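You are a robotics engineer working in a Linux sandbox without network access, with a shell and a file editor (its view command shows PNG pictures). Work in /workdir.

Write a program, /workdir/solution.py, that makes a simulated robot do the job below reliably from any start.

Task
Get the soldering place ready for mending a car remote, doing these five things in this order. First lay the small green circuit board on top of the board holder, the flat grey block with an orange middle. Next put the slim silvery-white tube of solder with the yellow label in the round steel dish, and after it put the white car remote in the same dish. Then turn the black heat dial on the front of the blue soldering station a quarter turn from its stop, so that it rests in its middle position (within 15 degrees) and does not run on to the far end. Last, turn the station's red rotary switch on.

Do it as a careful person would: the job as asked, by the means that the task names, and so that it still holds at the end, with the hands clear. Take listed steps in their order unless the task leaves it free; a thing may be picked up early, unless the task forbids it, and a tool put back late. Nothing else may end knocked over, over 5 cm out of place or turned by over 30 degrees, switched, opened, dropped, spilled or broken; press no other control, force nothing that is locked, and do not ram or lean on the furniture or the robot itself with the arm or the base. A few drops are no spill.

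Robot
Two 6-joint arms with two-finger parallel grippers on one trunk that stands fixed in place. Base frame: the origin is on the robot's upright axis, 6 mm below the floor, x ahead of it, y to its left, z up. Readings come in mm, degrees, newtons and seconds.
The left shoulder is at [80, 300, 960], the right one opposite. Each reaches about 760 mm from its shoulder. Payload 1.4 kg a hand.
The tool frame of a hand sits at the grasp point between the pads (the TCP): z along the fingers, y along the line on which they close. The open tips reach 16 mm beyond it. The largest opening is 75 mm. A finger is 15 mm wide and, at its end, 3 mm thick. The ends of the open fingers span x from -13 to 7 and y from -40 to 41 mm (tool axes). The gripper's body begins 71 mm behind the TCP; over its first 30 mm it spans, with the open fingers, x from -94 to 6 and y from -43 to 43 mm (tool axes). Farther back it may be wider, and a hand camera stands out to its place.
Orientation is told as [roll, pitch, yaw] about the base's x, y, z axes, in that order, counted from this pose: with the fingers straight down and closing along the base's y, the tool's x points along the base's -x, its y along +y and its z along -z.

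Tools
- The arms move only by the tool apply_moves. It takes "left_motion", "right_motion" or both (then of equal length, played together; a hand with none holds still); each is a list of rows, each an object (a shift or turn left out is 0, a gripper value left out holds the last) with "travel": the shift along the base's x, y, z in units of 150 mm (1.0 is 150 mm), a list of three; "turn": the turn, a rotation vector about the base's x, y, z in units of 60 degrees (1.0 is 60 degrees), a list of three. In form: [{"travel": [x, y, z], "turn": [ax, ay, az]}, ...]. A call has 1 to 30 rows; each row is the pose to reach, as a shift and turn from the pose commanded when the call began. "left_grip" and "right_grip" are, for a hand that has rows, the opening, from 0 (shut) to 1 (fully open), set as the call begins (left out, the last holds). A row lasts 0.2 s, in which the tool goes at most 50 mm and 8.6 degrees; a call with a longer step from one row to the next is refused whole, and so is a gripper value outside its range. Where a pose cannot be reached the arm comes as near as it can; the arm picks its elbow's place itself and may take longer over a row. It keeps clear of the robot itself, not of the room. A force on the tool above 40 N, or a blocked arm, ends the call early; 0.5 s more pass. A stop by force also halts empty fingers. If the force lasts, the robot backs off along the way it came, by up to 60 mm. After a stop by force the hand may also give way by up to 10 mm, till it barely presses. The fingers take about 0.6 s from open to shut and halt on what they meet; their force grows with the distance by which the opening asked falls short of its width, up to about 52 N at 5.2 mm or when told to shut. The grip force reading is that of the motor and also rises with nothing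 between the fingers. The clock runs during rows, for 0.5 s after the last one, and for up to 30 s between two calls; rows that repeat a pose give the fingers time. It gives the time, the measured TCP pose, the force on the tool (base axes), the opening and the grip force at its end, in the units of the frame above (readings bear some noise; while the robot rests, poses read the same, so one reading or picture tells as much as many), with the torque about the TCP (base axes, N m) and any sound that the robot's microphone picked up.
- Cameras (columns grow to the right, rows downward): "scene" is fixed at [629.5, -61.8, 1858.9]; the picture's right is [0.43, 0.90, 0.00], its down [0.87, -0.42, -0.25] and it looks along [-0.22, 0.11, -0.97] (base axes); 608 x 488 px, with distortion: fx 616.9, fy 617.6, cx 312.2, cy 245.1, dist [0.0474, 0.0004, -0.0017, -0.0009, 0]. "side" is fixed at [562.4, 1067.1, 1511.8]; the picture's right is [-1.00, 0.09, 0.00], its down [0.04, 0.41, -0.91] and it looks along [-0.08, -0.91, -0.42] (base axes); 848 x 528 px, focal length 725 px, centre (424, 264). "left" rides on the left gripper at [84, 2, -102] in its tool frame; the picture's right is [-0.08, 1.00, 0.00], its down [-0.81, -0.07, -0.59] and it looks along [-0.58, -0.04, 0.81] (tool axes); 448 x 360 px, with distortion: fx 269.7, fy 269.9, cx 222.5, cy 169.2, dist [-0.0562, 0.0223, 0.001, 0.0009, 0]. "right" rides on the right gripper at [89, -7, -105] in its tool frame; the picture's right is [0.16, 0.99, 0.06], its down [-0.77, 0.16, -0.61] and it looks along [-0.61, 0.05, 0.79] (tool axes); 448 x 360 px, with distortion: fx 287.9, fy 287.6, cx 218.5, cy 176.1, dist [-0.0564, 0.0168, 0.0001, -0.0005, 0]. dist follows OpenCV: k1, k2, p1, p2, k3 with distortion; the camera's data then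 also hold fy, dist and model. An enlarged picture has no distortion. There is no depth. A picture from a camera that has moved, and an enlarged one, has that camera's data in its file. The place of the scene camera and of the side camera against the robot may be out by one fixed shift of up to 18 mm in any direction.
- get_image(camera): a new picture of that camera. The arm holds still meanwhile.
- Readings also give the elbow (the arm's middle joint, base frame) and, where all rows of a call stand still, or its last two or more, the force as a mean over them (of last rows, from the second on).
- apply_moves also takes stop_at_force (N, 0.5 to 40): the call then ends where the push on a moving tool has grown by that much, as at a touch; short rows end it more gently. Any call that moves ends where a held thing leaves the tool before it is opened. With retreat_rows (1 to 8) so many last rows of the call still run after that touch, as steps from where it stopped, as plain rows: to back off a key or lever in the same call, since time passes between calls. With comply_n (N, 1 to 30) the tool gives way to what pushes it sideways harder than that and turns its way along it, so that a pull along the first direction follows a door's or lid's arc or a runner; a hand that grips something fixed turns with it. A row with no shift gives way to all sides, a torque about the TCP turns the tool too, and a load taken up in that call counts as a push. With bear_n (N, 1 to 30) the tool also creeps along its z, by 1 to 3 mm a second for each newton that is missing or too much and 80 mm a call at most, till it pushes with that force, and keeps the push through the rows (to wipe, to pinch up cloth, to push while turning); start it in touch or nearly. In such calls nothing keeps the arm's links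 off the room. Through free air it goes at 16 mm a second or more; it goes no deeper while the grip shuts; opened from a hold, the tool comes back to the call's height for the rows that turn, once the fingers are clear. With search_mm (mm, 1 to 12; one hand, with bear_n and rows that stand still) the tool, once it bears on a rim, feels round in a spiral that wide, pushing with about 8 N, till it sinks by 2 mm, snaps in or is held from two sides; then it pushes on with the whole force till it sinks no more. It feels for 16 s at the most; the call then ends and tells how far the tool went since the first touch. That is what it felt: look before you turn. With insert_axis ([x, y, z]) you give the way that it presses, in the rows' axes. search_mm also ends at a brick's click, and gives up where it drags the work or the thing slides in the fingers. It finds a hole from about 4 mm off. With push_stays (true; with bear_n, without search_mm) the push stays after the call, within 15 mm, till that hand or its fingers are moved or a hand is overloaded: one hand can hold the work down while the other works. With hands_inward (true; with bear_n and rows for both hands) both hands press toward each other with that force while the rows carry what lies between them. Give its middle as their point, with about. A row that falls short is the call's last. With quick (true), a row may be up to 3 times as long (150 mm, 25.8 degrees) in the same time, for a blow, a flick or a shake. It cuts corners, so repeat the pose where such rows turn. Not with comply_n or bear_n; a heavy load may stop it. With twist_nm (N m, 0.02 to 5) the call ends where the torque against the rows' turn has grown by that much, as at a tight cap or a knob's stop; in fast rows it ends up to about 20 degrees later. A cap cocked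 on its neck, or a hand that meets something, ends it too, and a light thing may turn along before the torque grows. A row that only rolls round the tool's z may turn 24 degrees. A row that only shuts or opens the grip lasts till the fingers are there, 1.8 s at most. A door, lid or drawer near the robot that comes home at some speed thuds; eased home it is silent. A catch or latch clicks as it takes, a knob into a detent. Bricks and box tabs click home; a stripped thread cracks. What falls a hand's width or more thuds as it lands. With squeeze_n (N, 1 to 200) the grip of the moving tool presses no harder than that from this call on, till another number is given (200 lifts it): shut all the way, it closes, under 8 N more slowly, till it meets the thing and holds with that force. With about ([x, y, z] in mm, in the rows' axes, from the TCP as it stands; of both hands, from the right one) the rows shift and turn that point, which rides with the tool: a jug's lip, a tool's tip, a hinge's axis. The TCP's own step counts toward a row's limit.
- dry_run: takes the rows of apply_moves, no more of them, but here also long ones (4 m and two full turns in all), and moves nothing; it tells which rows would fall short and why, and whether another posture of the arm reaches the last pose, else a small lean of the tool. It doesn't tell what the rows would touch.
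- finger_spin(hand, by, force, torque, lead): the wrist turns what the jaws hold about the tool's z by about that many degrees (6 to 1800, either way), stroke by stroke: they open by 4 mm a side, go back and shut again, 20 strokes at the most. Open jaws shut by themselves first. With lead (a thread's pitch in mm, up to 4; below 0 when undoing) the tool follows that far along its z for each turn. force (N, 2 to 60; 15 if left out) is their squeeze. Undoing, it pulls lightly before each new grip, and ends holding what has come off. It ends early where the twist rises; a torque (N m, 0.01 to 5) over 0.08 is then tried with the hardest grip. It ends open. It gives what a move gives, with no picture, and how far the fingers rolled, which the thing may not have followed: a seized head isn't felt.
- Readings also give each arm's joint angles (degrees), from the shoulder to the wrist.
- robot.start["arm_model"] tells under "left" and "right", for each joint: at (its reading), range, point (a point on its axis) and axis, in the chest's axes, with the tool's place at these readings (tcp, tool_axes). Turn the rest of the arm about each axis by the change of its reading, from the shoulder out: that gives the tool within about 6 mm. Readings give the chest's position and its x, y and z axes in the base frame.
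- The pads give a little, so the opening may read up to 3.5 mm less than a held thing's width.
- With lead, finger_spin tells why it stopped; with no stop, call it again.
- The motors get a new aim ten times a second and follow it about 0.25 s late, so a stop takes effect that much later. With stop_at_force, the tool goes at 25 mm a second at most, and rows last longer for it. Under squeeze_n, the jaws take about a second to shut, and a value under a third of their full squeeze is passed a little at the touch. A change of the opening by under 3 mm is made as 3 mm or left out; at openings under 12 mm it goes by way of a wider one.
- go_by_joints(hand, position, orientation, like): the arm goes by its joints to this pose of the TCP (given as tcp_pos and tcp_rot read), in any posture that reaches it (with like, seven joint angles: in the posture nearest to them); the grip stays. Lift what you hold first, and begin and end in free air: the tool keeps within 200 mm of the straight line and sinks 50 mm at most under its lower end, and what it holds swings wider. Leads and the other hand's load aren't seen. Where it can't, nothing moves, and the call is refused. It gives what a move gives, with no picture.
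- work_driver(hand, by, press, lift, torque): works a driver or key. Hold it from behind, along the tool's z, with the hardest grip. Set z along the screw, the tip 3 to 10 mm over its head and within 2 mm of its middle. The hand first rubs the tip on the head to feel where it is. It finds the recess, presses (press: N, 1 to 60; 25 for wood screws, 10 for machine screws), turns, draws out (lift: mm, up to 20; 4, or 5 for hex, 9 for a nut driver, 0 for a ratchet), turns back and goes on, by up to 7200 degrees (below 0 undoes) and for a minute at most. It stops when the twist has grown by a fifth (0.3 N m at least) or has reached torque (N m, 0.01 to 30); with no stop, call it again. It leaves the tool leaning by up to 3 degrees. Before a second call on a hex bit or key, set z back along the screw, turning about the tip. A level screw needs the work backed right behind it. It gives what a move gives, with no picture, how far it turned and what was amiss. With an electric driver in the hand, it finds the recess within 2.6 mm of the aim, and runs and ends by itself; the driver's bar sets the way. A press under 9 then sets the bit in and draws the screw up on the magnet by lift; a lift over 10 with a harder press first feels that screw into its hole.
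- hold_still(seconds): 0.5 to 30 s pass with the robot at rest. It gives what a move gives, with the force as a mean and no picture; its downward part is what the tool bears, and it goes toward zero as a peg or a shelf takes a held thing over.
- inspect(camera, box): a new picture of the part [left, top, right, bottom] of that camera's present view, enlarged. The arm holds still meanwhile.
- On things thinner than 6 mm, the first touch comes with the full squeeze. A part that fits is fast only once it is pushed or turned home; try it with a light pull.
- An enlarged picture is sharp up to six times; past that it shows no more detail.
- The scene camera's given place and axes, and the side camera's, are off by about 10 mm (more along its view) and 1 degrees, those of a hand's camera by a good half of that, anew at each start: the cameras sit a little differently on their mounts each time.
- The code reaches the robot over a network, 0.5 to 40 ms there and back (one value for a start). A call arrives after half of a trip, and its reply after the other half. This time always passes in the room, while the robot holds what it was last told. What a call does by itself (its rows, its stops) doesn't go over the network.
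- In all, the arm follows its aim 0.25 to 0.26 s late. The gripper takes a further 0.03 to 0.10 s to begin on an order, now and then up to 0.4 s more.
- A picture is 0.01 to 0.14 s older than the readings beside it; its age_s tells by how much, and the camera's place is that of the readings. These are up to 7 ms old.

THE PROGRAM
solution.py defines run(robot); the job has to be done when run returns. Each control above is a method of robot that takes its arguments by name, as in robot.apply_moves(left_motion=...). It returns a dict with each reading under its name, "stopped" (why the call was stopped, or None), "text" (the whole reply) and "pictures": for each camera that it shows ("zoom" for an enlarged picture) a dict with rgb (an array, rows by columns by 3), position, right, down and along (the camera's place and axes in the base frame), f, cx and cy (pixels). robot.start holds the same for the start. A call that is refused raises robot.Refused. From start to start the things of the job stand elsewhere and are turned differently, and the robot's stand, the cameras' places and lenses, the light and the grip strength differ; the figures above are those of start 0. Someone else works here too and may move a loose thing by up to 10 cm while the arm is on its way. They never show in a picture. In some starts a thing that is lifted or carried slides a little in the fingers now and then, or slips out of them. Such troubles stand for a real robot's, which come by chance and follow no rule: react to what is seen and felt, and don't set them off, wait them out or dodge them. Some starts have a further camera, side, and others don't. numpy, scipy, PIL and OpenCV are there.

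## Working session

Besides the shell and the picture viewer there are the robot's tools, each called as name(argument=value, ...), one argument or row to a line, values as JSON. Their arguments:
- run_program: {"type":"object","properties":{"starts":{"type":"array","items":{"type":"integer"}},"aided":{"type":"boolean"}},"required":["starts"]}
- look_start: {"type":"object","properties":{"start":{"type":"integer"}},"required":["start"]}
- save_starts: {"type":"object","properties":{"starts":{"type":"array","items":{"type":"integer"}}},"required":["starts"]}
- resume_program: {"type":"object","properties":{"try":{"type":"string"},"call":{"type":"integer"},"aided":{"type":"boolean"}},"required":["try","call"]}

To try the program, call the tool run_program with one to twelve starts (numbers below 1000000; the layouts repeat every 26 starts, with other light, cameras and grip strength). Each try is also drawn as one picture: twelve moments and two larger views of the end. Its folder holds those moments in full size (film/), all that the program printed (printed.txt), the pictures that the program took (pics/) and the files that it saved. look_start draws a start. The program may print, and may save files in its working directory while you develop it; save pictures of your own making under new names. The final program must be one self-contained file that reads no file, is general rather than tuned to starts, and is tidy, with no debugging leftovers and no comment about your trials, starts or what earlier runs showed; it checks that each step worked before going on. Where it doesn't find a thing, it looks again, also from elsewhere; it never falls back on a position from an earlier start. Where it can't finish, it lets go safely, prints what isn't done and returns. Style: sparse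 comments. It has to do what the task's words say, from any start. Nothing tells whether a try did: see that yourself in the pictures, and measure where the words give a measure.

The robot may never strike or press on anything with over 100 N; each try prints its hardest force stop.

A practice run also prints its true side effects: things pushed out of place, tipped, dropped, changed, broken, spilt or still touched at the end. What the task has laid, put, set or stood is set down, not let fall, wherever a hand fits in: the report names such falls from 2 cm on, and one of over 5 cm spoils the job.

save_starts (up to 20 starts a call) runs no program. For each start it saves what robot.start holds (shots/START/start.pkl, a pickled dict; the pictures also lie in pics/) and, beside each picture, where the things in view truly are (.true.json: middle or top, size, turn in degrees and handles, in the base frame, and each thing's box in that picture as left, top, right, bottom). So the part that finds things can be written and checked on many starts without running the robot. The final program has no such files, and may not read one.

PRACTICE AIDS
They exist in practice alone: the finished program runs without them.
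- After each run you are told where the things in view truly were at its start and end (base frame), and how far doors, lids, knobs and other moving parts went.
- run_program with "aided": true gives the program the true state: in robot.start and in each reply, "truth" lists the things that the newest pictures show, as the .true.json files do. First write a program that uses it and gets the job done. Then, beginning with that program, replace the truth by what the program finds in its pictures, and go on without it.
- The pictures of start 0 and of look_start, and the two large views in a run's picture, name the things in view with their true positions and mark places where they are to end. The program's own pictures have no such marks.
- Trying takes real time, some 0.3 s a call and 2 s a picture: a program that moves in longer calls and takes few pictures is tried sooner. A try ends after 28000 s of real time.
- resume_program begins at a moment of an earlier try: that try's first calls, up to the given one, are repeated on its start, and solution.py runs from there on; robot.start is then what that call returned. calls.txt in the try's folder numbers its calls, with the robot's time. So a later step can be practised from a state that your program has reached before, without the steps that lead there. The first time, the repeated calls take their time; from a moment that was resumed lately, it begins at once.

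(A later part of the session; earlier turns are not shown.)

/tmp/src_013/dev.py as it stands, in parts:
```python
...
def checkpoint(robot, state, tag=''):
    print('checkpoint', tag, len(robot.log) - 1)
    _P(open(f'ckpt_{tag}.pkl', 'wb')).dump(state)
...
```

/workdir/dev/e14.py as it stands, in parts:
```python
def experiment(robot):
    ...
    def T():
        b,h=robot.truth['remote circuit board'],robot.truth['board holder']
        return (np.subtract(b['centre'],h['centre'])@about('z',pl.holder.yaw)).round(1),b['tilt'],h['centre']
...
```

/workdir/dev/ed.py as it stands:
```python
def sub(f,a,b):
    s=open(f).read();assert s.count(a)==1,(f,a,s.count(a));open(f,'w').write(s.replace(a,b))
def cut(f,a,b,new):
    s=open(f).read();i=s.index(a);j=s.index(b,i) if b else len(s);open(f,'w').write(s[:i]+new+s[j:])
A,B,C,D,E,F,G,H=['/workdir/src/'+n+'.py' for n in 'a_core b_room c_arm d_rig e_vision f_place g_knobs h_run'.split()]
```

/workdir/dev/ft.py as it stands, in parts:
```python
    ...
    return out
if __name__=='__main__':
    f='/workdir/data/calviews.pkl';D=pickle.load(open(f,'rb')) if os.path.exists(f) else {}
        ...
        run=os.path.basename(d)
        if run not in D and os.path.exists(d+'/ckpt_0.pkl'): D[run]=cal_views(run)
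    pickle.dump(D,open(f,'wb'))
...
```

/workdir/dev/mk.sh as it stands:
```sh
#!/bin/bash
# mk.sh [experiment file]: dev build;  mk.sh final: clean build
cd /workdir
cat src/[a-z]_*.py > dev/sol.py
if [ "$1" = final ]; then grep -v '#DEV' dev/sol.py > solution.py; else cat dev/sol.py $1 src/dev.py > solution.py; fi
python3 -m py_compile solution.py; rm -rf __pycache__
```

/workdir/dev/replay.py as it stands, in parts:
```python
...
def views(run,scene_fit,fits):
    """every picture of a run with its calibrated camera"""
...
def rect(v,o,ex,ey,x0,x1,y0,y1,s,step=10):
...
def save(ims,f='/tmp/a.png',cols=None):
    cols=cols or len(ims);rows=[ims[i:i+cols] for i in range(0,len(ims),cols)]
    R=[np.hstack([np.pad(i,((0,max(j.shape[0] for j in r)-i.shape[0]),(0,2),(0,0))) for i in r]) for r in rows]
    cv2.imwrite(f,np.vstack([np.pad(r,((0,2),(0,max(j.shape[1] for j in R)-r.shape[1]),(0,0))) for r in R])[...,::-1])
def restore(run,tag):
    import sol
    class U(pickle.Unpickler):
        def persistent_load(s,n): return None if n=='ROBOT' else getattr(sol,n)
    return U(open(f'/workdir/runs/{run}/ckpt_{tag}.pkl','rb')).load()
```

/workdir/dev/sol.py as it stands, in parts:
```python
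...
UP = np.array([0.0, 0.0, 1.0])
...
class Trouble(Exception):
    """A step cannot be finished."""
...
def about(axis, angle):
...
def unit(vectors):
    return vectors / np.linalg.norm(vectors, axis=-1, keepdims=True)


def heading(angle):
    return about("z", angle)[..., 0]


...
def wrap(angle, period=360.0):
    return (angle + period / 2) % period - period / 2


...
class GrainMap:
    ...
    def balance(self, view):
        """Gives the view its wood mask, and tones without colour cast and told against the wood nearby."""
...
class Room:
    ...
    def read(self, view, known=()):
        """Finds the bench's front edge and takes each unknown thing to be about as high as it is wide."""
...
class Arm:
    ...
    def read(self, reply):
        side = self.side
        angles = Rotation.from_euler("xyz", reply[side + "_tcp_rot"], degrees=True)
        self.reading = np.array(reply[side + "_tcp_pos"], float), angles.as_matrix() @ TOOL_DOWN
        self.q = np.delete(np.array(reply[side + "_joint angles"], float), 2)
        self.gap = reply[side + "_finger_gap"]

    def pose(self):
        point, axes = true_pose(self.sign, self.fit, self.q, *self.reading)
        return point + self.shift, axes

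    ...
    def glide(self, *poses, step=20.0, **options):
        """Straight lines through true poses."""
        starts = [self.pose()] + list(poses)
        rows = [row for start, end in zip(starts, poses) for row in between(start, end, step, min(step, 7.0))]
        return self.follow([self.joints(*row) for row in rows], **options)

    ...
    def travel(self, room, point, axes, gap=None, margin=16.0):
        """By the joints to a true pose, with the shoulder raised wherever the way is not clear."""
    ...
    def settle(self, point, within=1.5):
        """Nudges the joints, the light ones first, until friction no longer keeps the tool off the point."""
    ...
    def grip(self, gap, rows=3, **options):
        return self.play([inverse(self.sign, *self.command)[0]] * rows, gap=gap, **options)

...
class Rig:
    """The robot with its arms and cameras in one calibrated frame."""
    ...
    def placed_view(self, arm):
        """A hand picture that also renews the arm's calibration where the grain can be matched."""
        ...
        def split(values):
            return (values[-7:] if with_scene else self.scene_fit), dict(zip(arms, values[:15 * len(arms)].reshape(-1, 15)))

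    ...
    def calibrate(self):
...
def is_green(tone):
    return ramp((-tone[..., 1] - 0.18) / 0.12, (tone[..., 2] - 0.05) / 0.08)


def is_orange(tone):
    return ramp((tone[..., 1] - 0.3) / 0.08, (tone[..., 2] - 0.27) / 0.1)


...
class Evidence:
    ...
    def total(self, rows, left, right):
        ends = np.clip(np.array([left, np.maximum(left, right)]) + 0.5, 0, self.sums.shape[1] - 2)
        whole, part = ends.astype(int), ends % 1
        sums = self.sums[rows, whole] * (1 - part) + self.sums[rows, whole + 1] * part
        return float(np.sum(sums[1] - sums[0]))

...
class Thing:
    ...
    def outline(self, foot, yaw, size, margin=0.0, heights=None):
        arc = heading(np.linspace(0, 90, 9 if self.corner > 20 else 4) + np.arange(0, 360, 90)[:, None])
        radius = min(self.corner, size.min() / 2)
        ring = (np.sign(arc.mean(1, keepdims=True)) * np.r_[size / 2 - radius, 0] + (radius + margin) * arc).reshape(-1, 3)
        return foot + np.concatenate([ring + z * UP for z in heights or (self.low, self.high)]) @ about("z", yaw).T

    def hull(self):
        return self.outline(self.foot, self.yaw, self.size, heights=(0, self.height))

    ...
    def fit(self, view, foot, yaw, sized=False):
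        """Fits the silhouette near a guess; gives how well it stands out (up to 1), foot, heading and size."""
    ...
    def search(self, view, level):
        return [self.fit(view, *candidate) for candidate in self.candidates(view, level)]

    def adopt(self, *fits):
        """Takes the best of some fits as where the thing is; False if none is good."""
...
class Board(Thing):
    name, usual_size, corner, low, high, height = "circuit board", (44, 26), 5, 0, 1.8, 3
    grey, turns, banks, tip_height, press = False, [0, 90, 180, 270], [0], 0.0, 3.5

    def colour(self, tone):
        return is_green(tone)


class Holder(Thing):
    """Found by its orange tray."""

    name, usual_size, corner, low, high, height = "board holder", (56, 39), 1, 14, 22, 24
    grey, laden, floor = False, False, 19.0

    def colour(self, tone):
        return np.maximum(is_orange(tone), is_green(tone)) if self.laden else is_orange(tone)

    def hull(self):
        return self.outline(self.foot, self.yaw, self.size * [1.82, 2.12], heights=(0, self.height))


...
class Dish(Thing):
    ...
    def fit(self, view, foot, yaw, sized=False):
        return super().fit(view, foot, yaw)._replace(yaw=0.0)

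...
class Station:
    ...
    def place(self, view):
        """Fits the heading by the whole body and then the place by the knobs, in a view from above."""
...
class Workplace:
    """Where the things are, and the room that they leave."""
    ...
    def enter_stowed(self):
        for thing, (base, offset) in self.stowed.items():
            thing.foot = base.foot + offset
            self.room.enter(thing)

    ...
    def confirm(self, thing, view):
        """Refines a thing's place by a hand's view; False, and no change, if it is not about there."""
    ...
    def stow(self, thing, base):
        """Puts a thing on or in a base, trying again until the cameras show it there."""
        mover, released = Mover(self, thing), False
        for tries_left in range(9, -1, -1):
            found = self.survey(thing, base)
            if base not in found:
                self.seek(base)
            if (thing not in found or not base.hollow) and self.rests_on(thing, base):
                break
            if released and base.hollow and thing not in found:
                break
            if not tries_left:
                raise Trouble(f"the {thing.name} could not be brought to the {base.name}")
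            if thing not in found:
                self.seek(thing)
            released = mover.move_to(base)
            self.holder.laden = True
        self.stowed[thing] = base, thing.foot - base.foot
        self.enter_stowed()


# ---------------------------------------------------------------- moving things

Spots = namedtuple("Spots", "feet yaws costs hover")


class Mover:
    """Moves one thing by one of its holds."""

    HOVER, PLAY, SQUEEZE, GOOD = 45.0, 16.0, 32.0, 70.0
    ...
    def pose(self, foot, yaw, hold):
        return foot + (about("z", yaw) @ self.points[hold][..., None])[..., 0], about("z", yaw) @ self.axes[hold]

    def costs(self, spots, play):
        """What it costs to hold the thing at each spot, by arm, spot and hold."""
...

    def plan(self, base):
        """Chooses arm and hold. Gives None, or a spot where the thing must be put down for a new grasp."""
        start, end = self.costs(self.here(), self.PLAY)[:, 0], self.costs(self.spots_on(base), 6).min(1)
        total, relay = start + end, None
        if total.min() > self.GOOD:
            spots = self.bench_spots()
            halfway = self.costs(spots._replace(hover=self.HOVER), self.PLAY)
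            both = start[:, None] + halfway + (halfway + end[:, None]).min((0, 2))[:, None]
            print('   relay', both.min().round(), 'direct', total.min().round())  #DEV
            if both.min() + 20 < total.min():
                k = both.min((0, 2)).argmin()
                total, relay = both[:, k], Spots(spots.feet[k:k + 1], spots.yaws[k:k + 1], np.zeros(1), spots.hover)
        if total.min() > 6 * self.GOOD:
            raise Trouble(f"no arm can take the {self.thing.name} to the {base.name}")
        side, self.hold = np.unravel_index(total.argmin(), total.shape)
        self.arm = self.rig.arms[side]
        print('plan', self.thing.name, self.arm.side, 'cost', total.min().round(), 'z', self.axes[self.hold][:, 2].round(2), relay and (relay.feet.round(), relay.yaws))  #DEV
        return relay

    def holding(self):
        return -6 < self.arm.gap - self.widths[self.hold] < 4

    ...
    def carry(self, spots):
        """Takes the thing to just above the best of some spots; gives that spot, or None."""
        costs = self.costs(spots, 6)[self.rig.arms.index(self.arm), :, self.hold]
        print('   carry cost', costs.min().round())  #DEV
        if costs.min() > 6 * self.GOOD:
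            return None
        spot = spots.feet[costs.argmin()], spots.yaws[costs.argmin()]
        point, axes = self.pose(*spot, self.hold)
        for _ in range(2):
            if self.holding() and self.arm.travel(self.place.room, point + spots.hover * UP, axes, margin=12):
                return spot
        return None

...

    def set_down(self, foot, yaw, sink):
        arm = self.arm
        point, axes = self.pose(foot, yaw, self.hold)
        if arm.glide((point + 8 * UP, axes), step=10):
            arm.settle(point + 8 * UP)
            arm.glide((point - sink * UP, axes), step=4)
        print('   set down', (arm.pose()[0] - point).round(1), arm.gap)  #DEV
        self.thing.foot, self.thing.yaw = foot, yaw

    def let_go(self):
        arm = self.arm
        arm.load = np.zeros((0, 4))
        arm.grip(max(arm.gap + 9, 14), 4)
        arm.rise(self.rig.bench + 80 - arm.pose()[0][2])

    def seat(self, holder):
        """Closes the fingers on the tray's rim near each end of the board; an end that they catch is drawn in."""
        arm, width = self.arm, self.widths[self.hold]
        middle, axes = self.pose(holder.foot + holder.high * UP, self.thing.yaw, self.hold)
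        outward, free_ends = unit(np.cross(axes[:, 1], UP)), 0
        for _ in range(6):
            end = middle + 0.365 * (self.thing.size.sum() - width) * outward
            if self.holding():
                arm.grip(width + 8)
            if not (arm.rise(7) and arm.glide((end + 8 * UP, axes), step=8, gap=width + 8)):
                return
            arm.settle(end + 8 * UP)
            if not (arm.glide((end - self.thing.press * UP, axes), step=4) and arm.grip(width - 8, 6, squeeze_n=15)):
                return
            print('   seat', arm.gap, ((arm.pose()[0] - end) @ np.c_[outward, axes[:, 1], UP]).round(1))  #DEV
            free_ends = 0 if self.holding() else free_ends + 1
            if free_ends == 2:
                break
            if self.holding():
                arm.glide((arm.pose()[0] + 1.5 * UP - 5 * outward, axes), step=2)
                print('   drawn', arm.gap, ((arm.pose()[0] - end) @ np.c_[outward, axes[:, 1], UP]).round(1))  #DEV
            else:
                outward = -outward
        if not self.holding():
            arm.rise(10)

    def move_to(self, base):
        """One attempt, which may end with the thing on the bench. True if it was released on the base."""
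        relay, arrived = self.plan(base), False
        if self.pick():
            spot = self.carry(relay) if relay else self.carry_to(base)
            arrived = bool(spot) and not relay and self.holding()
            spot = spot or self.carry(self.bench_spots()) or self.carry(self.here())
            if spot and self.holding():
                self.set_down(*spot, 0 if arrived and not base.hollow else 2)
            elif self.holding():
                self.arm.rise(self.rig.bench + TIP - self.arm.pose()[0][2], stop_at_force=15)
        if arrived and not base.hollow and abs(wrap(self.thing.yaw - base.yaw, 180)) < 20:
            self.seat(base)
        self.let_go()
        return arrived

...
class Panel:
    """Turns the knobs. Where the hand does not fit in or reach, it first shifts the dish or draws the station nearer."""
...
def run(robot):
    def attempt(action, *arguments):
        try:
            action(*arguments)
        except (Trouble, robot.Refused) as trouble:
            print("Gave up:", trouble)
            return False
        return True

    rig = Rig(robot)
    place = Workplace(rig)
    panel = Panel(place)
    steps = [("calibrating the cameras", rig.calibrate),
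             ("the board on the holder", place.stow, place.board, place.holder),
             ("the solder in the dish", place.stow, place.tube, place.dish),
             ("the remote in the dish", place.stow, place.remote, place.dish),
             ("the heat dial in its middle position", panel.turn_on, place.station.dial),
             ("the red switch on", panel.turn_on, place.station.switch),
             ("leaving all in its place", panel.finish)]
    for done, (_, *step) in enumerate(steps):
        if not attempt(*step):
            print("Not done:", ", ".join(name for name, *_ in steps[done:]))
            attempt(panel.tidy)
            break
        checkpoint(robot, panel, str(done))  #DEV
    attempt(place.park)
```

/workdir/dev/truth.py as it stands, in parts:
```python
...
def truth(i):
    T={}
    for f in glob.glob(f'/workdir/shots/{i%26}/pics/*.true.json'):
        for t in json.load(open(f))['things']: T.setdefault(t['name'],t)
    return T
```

```bash
cd /workdir/dev && cat > bd2.py <<'EOF'
import sys,glob,os
from replay import *
def load(run):
    p=restore(run,'0');rig=p.rig;pl=p.place
    _,vs=views(run,rig.scene_fit,[a.fit for a in rig.arms])
    h,b=pl.holder,pl.board;h.laden=True
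    for v in vs[::-1]:
        if v.cam=='scene' and v.zoom and v.lens[0,0]>2000:
            H,W=v.rgb.shape[:2];v=rig.map.balance(v);c=v.tone[H//2-70:H//2+70,W//2-70:W//2+70]
            if (is_orange(c)>0).mean()>0.1 and (is_green(c)>0).mean()>0.1: break
    else: return None
    with contextlib.redirect_stdout(io.StringIO()):
        h.adopt(*h.search(v,rig.bench));h.adopt(h.fit(v,h.foot,h.yaw,True));b.adopt(b.fit(v,h.foot+19*UP,h.yaw))
    t=None
    if 'board holder' in v.truth and 'remote circuit board' in v.truth:
        tb,th=v.truth['remote circuit board'],v.truth['board holder'];t=np.r_[np.subtract(tb['centre'],th['centre'])@about('z',h.yaw),tb['tilt']],th['size'],tb['size']
    return v,h,b,t
if __name__=='__main__':
    from multiprocessing import Pool
    runs=[os.path.basename(d) for d in sorted(glob.glob('/workdir/runs/0[23][014578]_*')) if os.path.exists(d+'/ckpt_0.pkl') and d.split('/')[-1][:3] not in('024','030','031')]
    with Pool(4) as P: R=P.map(load,runs)
    R={r:x for r,x in zip(runs,R) if x};pickle.dump(R,open('/workdir/data/trays.pkl','wb'))
    for r,(v,h,b,t) in R.items():
        Z=about('z',h.yaw);print(r[:3],r[-3:],h.size.round(1),((b.foot-h.foot)@Z)[:2].round(1),round(wrap(b.yaw-h.yaw,180),1),'ray',(unit(h.foot-v.place)@Z)[:2].round(2),*([t[0].round(1),t[1],t[2]] if t else []))
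EOF
nproc; python3 bd2.py | tr -s ' '
```

```text
2
020 104 [55.5 37.9] [-1.5 -0.1] 0.9 ray [ 0.13 -0.4 ] [-1.4 0.2 10. 0. ] [100.0, 83.0, 23.0] [44.0, 26.0, 3.0]
020 106 [60.3 37.8] [0.6 0.2] 1.8 ray [ 0.05 -0.15] [0.5 0.9 9. 0. ] [108.0, 82.0, 21.0] [44.0, 26.0, 3.0]
020 111 [55.6 40.8] [ 1.3 -1.2] -0.2 ray [0.27 0.03] [ 1.8 -1.3 10. 0. ] [101.0, 85.0, 22.0] [44.0, 26.0, 3.0]
020 114 [58.9 36.2] [0.1 0.4] 0.9 ray [0.32 0.06] [ 0.1 1. 10. 0. ] [106.0, 76.0, 23.0] [44.0, 26.0, 3.0]
020 120 [52.2 39.9] [0.2 0.5] 0.5 ray [ 0.21 -0.19] [0.7 0.7 9. 0. ] [94.0, 86.0, 21.0] [44.0, 26.0, 3.0]
020 123 [52.9 36.8] [-1.9 0.7] -0.1 ray [0.23 0.19] [-1.7 1. 11. 4. ] [95.0, 79.0, 22.0] [44.0, 26.0, 3.0]
021 131 [55.6 38.9] [-1. 0.5] -0.1 ray [-0.19 0.02] [-1.1 0.9 11. 0. ] [102.0, 83.0, 24.0] [44.0, 26.0, 3.0]
021 133 [57.3 40.8] [-1.9 1.2] 0.1 ray [-0.09 0. ] [-1.8 1.4 10. 0. ] [103.0, 86.0, 22.0] [44.0, 26.0, 3.0]
021 134 [56.1 40. ] [0.4 0.5] 0.2 ray [0.39 0.21] [ 1. -0. 9. 0.] [103.0, 86.0, 21.0] [44.0, 26.0, 3.0]
021 135 [58.2 39.2] [-1.3 0.7] 0.1 ray [-0.07 -0.37] [-1.4 1.5 9. 0. ] [104.0, 86.0, 21.0] [44.0, 26.0, 3.0]
021 136 [51.9 38.6] [-1.7 -0.5] -0.3 ray [-0.06 0.08] [-2.2 -0.5 11. 4. ] [93.0, 82.0, 23.0] [44.0, 26.0, 3.0]
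021 139 [56.8 37.1] [-1.7 -0.3] 2.4 ray [ 0.04 -0.47] [-1.9 -0.7 10. 0. ] [102.0, 82.0, 23.0] [44.0, 26.0, 3.0]
021 142 [52.8 36.3] [-1.9 -1.6] 0.9 ray [-0.37 -0.18] [-0.6 -1.3 12. 4. ] [96.0, 78.0, 23.0] [44.0, 26.0, 3.0]
021 144 [57.8 34.8] [ 0.6 -0.5] -0.9 ray [-0.16 -0.16] [0. 0. 9. 0.] [105.0, 75.0, 21.0] [44.0, 26.0, 3.0]
021 145 [52. 39.7] [-3.2 -0.6] 0.1 ray [-0.2 0.11] [-3.6 -0.2 11. 4. ] [95.0, 85.0, 22.0] [44.0, 26.0, 3.0]
021 148 [52.3 37.1] [-1.8 -0.6] 0.7 ray [-0.21 -0.15] [-1.4 0.3 11. 4. ] [96.0, 80.0, 23.0] [44.0, 26.0, 3.0]
021 151 [58.1 34.3] [ 1.9 -0.8] 0.9 ray [0.14 0.28] [ 0.9 -1.1 11. 6. ] [105.0, 75.0, 21.0] [44.0, 26.0, 3.0]
025 160 [56.4 40.2] [-2.3 -1.8] -0.5 ray [0.26 0.13] [-2. -2. 9. 0.] [103.0, 86.0, 21.0] [44.0, 26.0, 3.0]
025 164 [53.4 35.4] [-1.2 -0.5] -0.9 ray [ 0.35 -0.38] [-0.9 -0.3 9. 0. ] [98.0, 78.0, 22.0] [44.0, 26.0, 3.0]
025 167 [53.5 40. ] [-0.1 -1.7] 0.0 ray [ 0.16 -0.15] [-0.3 -2. 10. 0. ] [96.0, 85.0, 22.0] [44.0, 26.0, 3.0]
025 168 [53. 35.7] [ 0.5 -0.3] 0.3 ray [-0.21 -0.35] [ 0.4 -0.9 10. 0. ] [96.0, 78.0, 23.0] [44.0, 26.0, 3.0]
025 169 [55. 39.3] [1.3 2.2] -0.2 ray [0.26 0.11] [2.1 1.9 9. 0. ] [99.0, 83.0, 23.0] [44.0, 26.0, 3.0]
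025 170 [59. 34.7] [-0.1 0.4] -0.2 ray [-0.03 -0.28] [0. 0. 9. 0.] [105.0, 75.0, 21.0] [44.0, 26.0, 3.0]
025 173 [53.7 39.2] [ 1.3 -2.4] -0.0 ray [ 0.21 -0.05] [ 0.4 -2.2 10. 0. ] [98.0, 84.0, 22.0] [44.0, 26.0, 3.0]
025 174 [52.8 36.5] [ 0.2 -0.2] -0.2 ray [-0.14 -0.48] [ 0. 0. 10. 0.] [96.0, 80.0, 23.0] [44.0, 26.0, 3.0]
025 175 [51.6 36.9] [1.9 0.7] -0.3 ray [ 0.43 -0.06] [ 1.4 0.3 11. 4. ] [95.0, 79.0, 22.0] [44.0, 26.0, 3.0]
025 180 [58.5 36.5] [-0.3 1. ] -0.2 ray [ 0.07 -0.22] [ 0.3 1. 10. 0. ] [105.0, 79.0, 23.0] [44.0, 26.0, 3.0]
027 184 [60.6 38.2] [2. 0.5] -0.3 ray [-0.04 -0.11]
027 189 [55.2 41. ] [ 1. -1.8] -0.1 ray [0.43 0.01]
027 191 [56.5 37.4] [-0.9 -1. ] 0.1 ray [ 0.12 -0.42]
027 192 [59. 35.1] [0.3 1.4] 0.3 ray [0.16 0.3 ]
027 197 [51.1 39.6] [-0.1 0.9] 0.4 ray [-0.29 -0.1 ]
027 198 [51.1 39.1] [0.4 0.1] -1.0 ray [ 0.41 -0.32]
027 201 [51.7 37.6] [-1.3 0.2] 0.5 ray [0.48 0. ]
027 202 [60.3 40.5] [ 0. -1.] 0.1 ray [-0.02 -0.23]
027 203 [58.1 35. ] [ 0.7 -1. ] 0.2 ray [0.19 0.12]
027 204 [53.9 33.6] [ 0.4 -0.8] 0.4 ray [ 0.09 -0.28]
027 205 [53. 39.6] [-0.4 1.1] -0.3 ray [ 0.03 -0.02]
027 207 [59.6 35.4] [-2.2 0.9] 0.3 ray [-0.01 -0.18]
028 182 [55.7 38.3] [ 1.4 -0.9] -0.2 ray [ 0.11 -0.24]
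028 183 [55.8 37.7] [2. 1.4] -0.6 ray [-0.2 0.2]
028 185 [56.7 40.7] [-0.1 0.1] 0.1 ray [ 0.24 -0.03]
028 186 [55.9 40.8] [ 0.1 -0. ] 0.2 ray [0.39 0.01]
028 187 [57.5 39.4] [-0.1 -0.3] 0.9 ray [-0.23 -0.29]
028 188 [51.7 38.5] [-1.4 -2.6] 0.3 ray [-0.14 -0.18]
028 190 [54.6 36.2] [-1.2 0.5] -0.2 ray [ 0.05 -0.13]
028 193 [54.1 39.7] [ 1.9 -0.3] 0.3 ray [ 0.03 -0.27]
028 194 [53.9 36.1] [-0.8 -0.5] -0.1 ray [-0.09 -0.35]
028 195 [54.8 39.2] [-0.5 2.6] 0.2 ray [0.29 0.1 ]
028 196 [57.3 33.1] [0.5 0.2] -0.6 ray [ 0.21 -0.49]
028 199 [53.6 39.2] [ 2.3 -1.7] 0.7 ray [0.23 0.06]
034 104 [55.5 37.9] [-1.6 -0.5] 0.3 ray [ 0.13 -0.4 ] [-1.4 0.2 10. 0. ] [100.0, 83.0, 23.0] [44.0, 26.0, 3.0]
034 111 [55.5 40.8] [1.2 0.6] 2.6 ray [0.27 0.03] [ 0.9 0.5 10. 0. ] [101.0, 85.0, 22.0] [44.0, 26.0, 3.0]
034 114 [58.9 36.2] [-0. 0.6] 0.4 ray [0.32 0.06] [ 0. 0. 10. 0.] [106.0, 76.0, 23.0] [44.0, 26.0, 3.0]
034 134 [56.1 40. ] [-1.4 -2.6] 0.9 ray [0.39 0.21] [-1. -2. 9. 0.] [103.0, 86.0, 21.0] [44.0, 26.0, 3.0]
034 135 [58.4 39.3] [-2.9 1.4] -0.3 ray [-0.07 -0.37] [-2.8 1.5 9. 0. ] [104.0, 86.0, 21.0] [44.0, 26.0, 3.0]
034 142 [54.3 36.2] [-5.5 -1.9] 1.4 ray [-0.37 -0.18] [-6. -1.2 12. 5. ] [96.0, 78.0, 23.0] [44.0, 26.0, 3.0]
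```

```bash
cd /workdir/dev && cat > bd3.py <<'EOF'
from replay import *
R=pickle.load(open('/workdir/data/trays.pkl','rb'))
for low,high,fl in ((14,22,19),(16,22,19),(17,22,19),(18,22,19),(19,22,19)):
    Holder.low,Holder.high=low,high;rows=[]
    for r,(v,h,b,t) in R.items():
        if not t or r=='034_start142': continue
        f=h.fit(v,h.foot,h.yaw,True);g=b.fit(v,f.foot+(fl+1.5*(t[0][3]>0))*UP,b.yaw);Z=about('z',f.yaw);ray=(f.foot-v.place)@Z;ray=ray[:2]/-ray[2]
        rows.append(np.r_[f.size,t[1][:2],ray,((g.foot-f.foot)@Z)[:2]-t[0][:2]])
    A=np.array(rows)
    for k in(0,1):
        M=np.c_[A[:,2+k],abs(A[:,4+k])];c=np.linalg.lstsq(M,A[:,k],rcond=None)[0];print(low,'size',c.round(4).tolist(),(M@c-A[:,k]).std().round(2),end=' ')
    x,y=A[:,4:6].ravel(),A[:,6:8].ravel();c=x@y/(x@x);print('offset/ray',c.round(2),(y-c*x).std().round(2))
ims=[]
for r in ('021_start133','021_start136','027_start205','021_start139','027_start201','021_start151'):
    v,h,b,t=R[r];ims.append(rect(v,h.foot+22*UP,heading(h.yaw),heading(h.yaw-90),-34,34,-25,25,7,5))
save(ims,cols=3)
EOF
python3 bd3.py
```

```text
14 size [0.5594, -3.1067] 0.37 14 size [0.4741, -3.4278] 0.28 offset/ray -0.16 0.42
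16 size [0.5586, -1.0932] 0.38 16 size [0.4735, -1.4111] 0.28 offset/ray 0.8 0.41
17 size [0.5582, -0.0691] 0.37 17 size [0.4731, -0.387] 0.28 offset/ray 1.3 0.42
18 size [0.5579, 0.9411] 0.37 18 size [0.4729, 0.6167] 0.28 offset/ray 1.77 0.41
19 size [0.5576, 1.9641] 0.38 19 size [0.4726, 1.6339] 0.28 offset/ray 2.18 0.41
```

View /tmp/a.png

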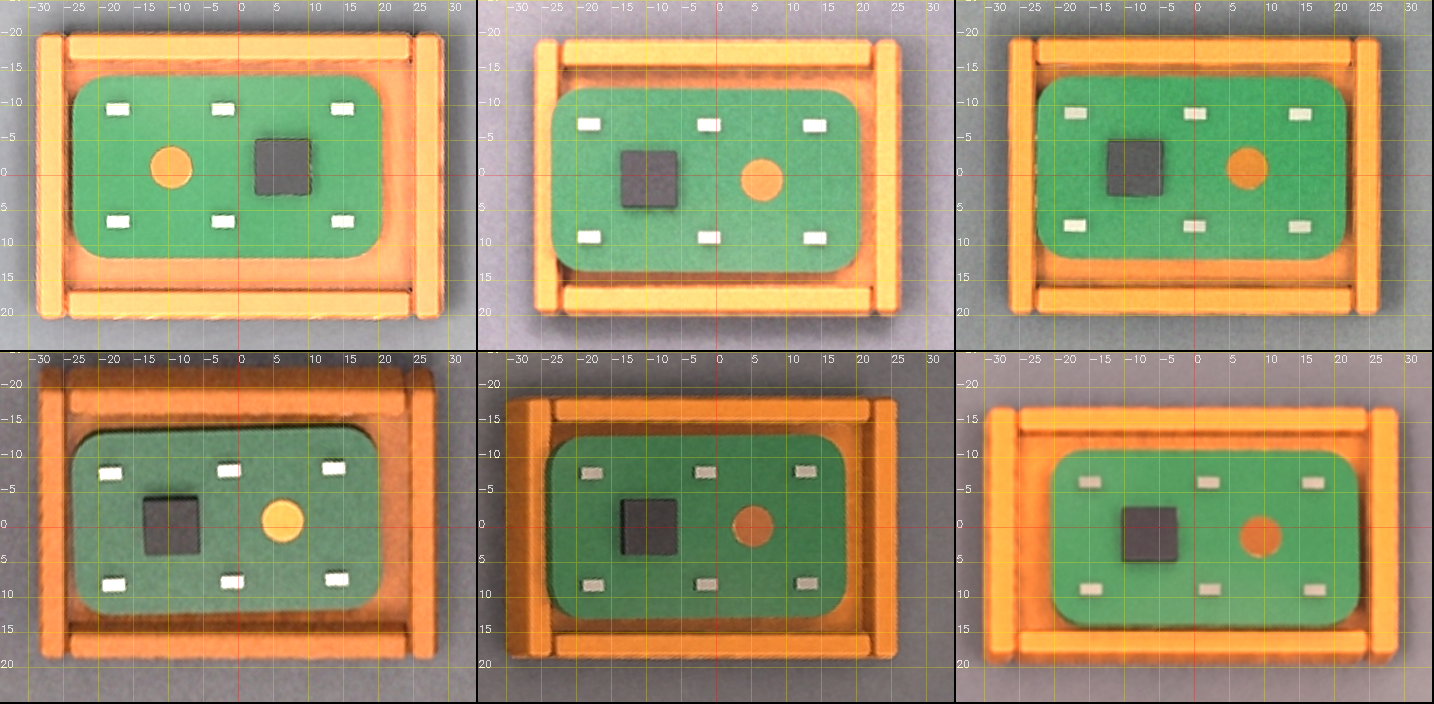

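```bash
cd /workdir && cat > /tmp/ed1.py <<'EOF'
exec(open('dev/ed.py').read())
cut(F,'    def seat(self, holder):','    def move_to(self, base):','''    def seat(self, holder):
        """Closes the fingers on the tray's rim: they push a raised side of the board in, or catch a raised end and draw it in."""
        board, overhang = self.thing, holder.overhang(self.thing)
        offset = (board.foot - holder.foot) * [1, 1, 0]
        rim = Spots((holder.foot + offset / 2 + holder.high * UP)[None], np.array([holder.yaw]), np.zeros(1), 30.0)
        sideways = self.axes[..., 1] @ about("z", holder.yaw).T @ overhang
        if not self.choose(self.costs(rim, 8)[:, 0] - 40 * np.abs(sideways)):
            return
        arm, width = self.arm, self.widths[self.hold]
        point, axes = self.pose(rim.feet[0], holder.yaw, self.hold)
        outward = overhang - sideways[self.hold] * axes[:, 1]
        aim = point + 0.33 * (board.size.sum() - width) * outward - holder.foot
        if not (arm.travel(self.place.room, holder.foot + aim + rim.hover * UP, axes, gap=width + 8, margin=12)
                and self.place.confirm(holder, self.rig.placed_view(arm))):
            return
        if self.lower(holder.foot + aim, axes, board.press) and arm.grip(width - 8, 6, squeeze_n=15) and self.holding():
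            start = arm.pose()[0]  #DEV
            goal = arm.pose()[0] - offset / 2 - (offset @ outward / 2 + 2) * outward + 1.5 * UP
            if arm.glide((goal, axes), step=2):
                arm.settle(goal)
            print('   drawn', ((goal - start) @ about("z", holder.yaw)).round(1), ((arm.pose()[0] - start) @ about("z", holder.yaw)).round(1), arm.gap)  #DEV
            self.let_go()
        print('   seat', (overhang @ about("z", holder.yaw)).round(), (offset @ about("z", holder.yaw)).round(1), holder.size.round(1), 'width', width, arm.gap, axes[2, 0].round(2))  #DEV

''')
sub(F,'''        if arrived and not base.hollow and abs(wrap(self.thing.yaw - base.yaw, 180)) < 20:
            self.seat(base)
''','')
cut(F,'    def set_down(self, foot, yaw, sink):','    def let_go(self):','''    def lower(self, point, axes, sink):
        """Lines the tool up above a point and comes down until it rests on something."""
        if not self.arm.glide((point + 8 * UP, axes), step=10):
            return False
        self.arm.settle(point + 8 * UP)
        return self.arm.glide((point - sink * UP, axes), step=4)

    def set_down(self, foot, yaw, sink):
        self.lower(*self.pose(foot, yaw, self.hold), sink)
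        print('   set down', (self.arm.pose()[0] - self.pose(foot, yaw, self.hold)[0]).round(1), self.arm.gap)  #DEV
        self.thing.foot, self.thing.yaw = foot, yaw

''')
sub(F,'''    def plan(self, base):
''','''    def choose(self, costs):
        """Takes the cheapest arm and hold; False if none will do."""
        side, self.hold = np.unravel_index(costs.argmin(), costs.shape)
        self.arm = self.rig.arms[side]
        return costs.min() <= 6 * self.GOOD

    def plan(self, base):
''')
sub(F,'''        if total.min() > 6 * self.GOOD:
            raise Trouble(f"no arm can take the {self.thing.name} to the {base.name}")
        side, self.hold = np.unravel_index(total.argmin(), total.shape)
        self.arm = self.rig.arms[side]
''','''        if not self.choose(total):
            raise Trouble(f"no arm can take the {self.thing.name} to the {base.name}")
''')
sub(F,'''        if costs.min() > 6 * self.GOOD:
            raise Trouble(f"the {self.thing.name} cannot be shifted")
        side, self.hold = np.unravel_index(costs.argmin(), costs.shape)
        self.arm = self.rig.arms[side]
''','''        if not self.choose(costs):
            raise Trouble(f"the {self.thing.name} cannot be shifted")
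''')
sub(F,'''        self.stowed[thing] = base, thing.foot - base.foot
        self.enter_stowed()
''','''        self.stowed[thing] = base, thing.foot - base.foot
        self.enter_stowed()

    def lay_board(self):
        self.stow(self.board, self.holder)
        for _ in range(4):
            if abs(wrap(self.board.yaw - self.holder.yaw, 180)) > 20 or not self.holder.overhang(self.board).any():
                break
            del self.stowed[self.board]
            Mover(self, self.board).seat(self.holder)
            self.stow(self.board, self.holder)
''')
sub(H,'place.stow, place.board, place.holder)','place.lay_board)')
sub(E,'"circuit board", (44, 26), 5, 0, 1.8, 3','"circuit board", (44, 26), 5, 1.2, 1.7, 3')
sub(E,'''"board holder", (56, 39), 1, 14, 22, 24
    grey, laden, floor = False, False, 19.0''','''"board holder", (56, 39), 1, 17.2, 22.3, 24
    grey, laden, floor = False, False, 20.3''')
sub(E,'''        return self.outline(self.foot, self.yaw, self.size * [1.82, 2.12], heights=(0, self.height))
''','''        return self.outline(self.foot, self.yaw, self.size * [1.8, 2.12], heights=(0, self.height))

    def overhang(self, board):
        """The outward directions, added up, of the tray's walls that the board reaches over."""
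        edge = ((board.hull() - self.foot) @ about("z", self.yaw))[:, :2]
        over = np.abs(edge).max(0) > self.size * [0.857, 0.795] / 2 - 0.1
        return about("z", self.yaw)[:, :2] @ (np.sign(edge.mean(0)) * over)
''')
EOF
python3 /tmp/ed1.py; dev/mk.sh; cd dev; cat > bd4.py <<'EOF'
from replay import *
R=pickle.load(open('/workdir/data/trays.pkl','rb'))
for r,(v,h,b,t) in R.items():
    with contextlib.redirect_stdout(io.StringIO()):
        h.adopt(h.fit(v,h.foot,h.yaw,True));b.adopt(b.fit(v,h.foot+h.floor*UP,b.yaw))
    Z=about('z',h.yaw);edge=((b.hull()-h.foot)@Z)[:,:2];o=np.abs(edge).max(0)-h.size*[.857,.795]/2
    tilt=t[0][3] if t else 4*(r[-3:] in '183 188 193 199 201')
    if o.max()>-0.6 or tilt: print(r,o.round(1),tilt)
EOF
python3 bd4.py
```

```text
020_start104 [-0.2 -2.1] 0.0
020_start120 [-0.4 -2.5] 0.0
020_start123 [ 1.1 -1.2] 4.0
021_start136 [ 1.4 -1.8] 4.0
021_start139 [-0.2 -1.8] 0.0
021_start142 [0.9 0.3] 4.0
021_start144 [-2.1 -0.3] 0.0
021_start145 [ 2.6 -2.2] 4.0
021_start148 [ 1.3 -1.2] 4.0
021_start151 [-1.1  0. ] 6.0
025_start160 [-0.2 -1.1] 0.0
025_start164 [ 0.2 -0.9] 0.0
025_start168 [-0.3 -1. ] 0.0
025_start169 [-0.7 -0.5] 0.0
025_start173 [-0.1 -0.2] 0.0
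025_start174 [-0.5 -1.9] 0.0
025_start175 [ 1.3 -0.9] 4.0
027_start192 [-3.2  0. ] 0
027_start197 [-0.2 -1.8] 0
027_start198 [-0.3 -2.7] 0
027_start201 [ 0.4 -1.6] 4
027_start203 [-2.5  0. ] 0
027_start204 [-0.8  0.2] 0
027_start205 [-0.3 -1.6] 0
027_start207 [-1.5 -0.3] 0
028_start183 [ 0.1 -0.7] 4
028_start188 [1.2 0.1] 4
028_start190 [-0.2 -0.9] 0
028_start193 [ 0.7 -2.8] 4
028_start194 [-0.5 -1.4] 0
028_start195 [-1.3 -0.1] 0
028_start196 [-2.3 -0.2] 0
028_start199 [ 1.1 -0.9] 4
034_start104 [-0.2 -2.4] 0.0
034_start134 [-0.8 -0.3] 0.0
034_start135 [-0.2 -1.7] 0.0
034_start142 [3.8 0.6] 5.0
```

```bash
cd /workdir && python3 - <<'EOF'
exec(open('dev/ed.py').read())
sub(E,'/ 2 - 0.1\n','/ 2 - 0.2\n')
EOF
cat > dev/e14.py <<'EOF'
def experiment(robot):
    rig=Rig(robot);pl=Workplace(rig);P=Panel(pl);rig.calibrate();checkpoint(robot,P,'0')
    rng=np.random.default_rng(int(abs(robot.start['left_tcp_pos'][0]*1000+robot.start['right_tcp_pos'][2]*10)))
    old,oldseat=Mover.set_down,Mover.seat
    def T():
        b,h=robot.truth['remote circuit board'],robot.truth['board holder']
        return (np.subtract(b['centre'],h['centre'])@about('z',pl.holder.yaw)).round(1),b['tilt'],h['centre'],round(wrap(pl.board.yaw-pl.holder.yaw,180),1)
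    def set_down(s,foot,yaw,sink):
        ax=s.arm.pose()[1];y=unit(ax[:,1]*[1,1,0]);x=np.cross(y,UP);d=rng.choice([-2.5,2.5]),rng.choice([-1.5,0,0,1.5])
        print('offset',*d,'width',s.widths[s.hold],'lean',np.degrees(np.arcsin(-ax[2,0])).round())
        old(s,foot+d[0]*x+d[1]*y,yaw,sink)
    def seat(s,h):
        print('  T',*T());oldseat(s,h)
    Mover.set_down,Mover.seat=set_down,seat
    pl.lay_board();print('END',*T())
EOF
dev/mk.sh dev/e14.py
```

```text
(no output)
```

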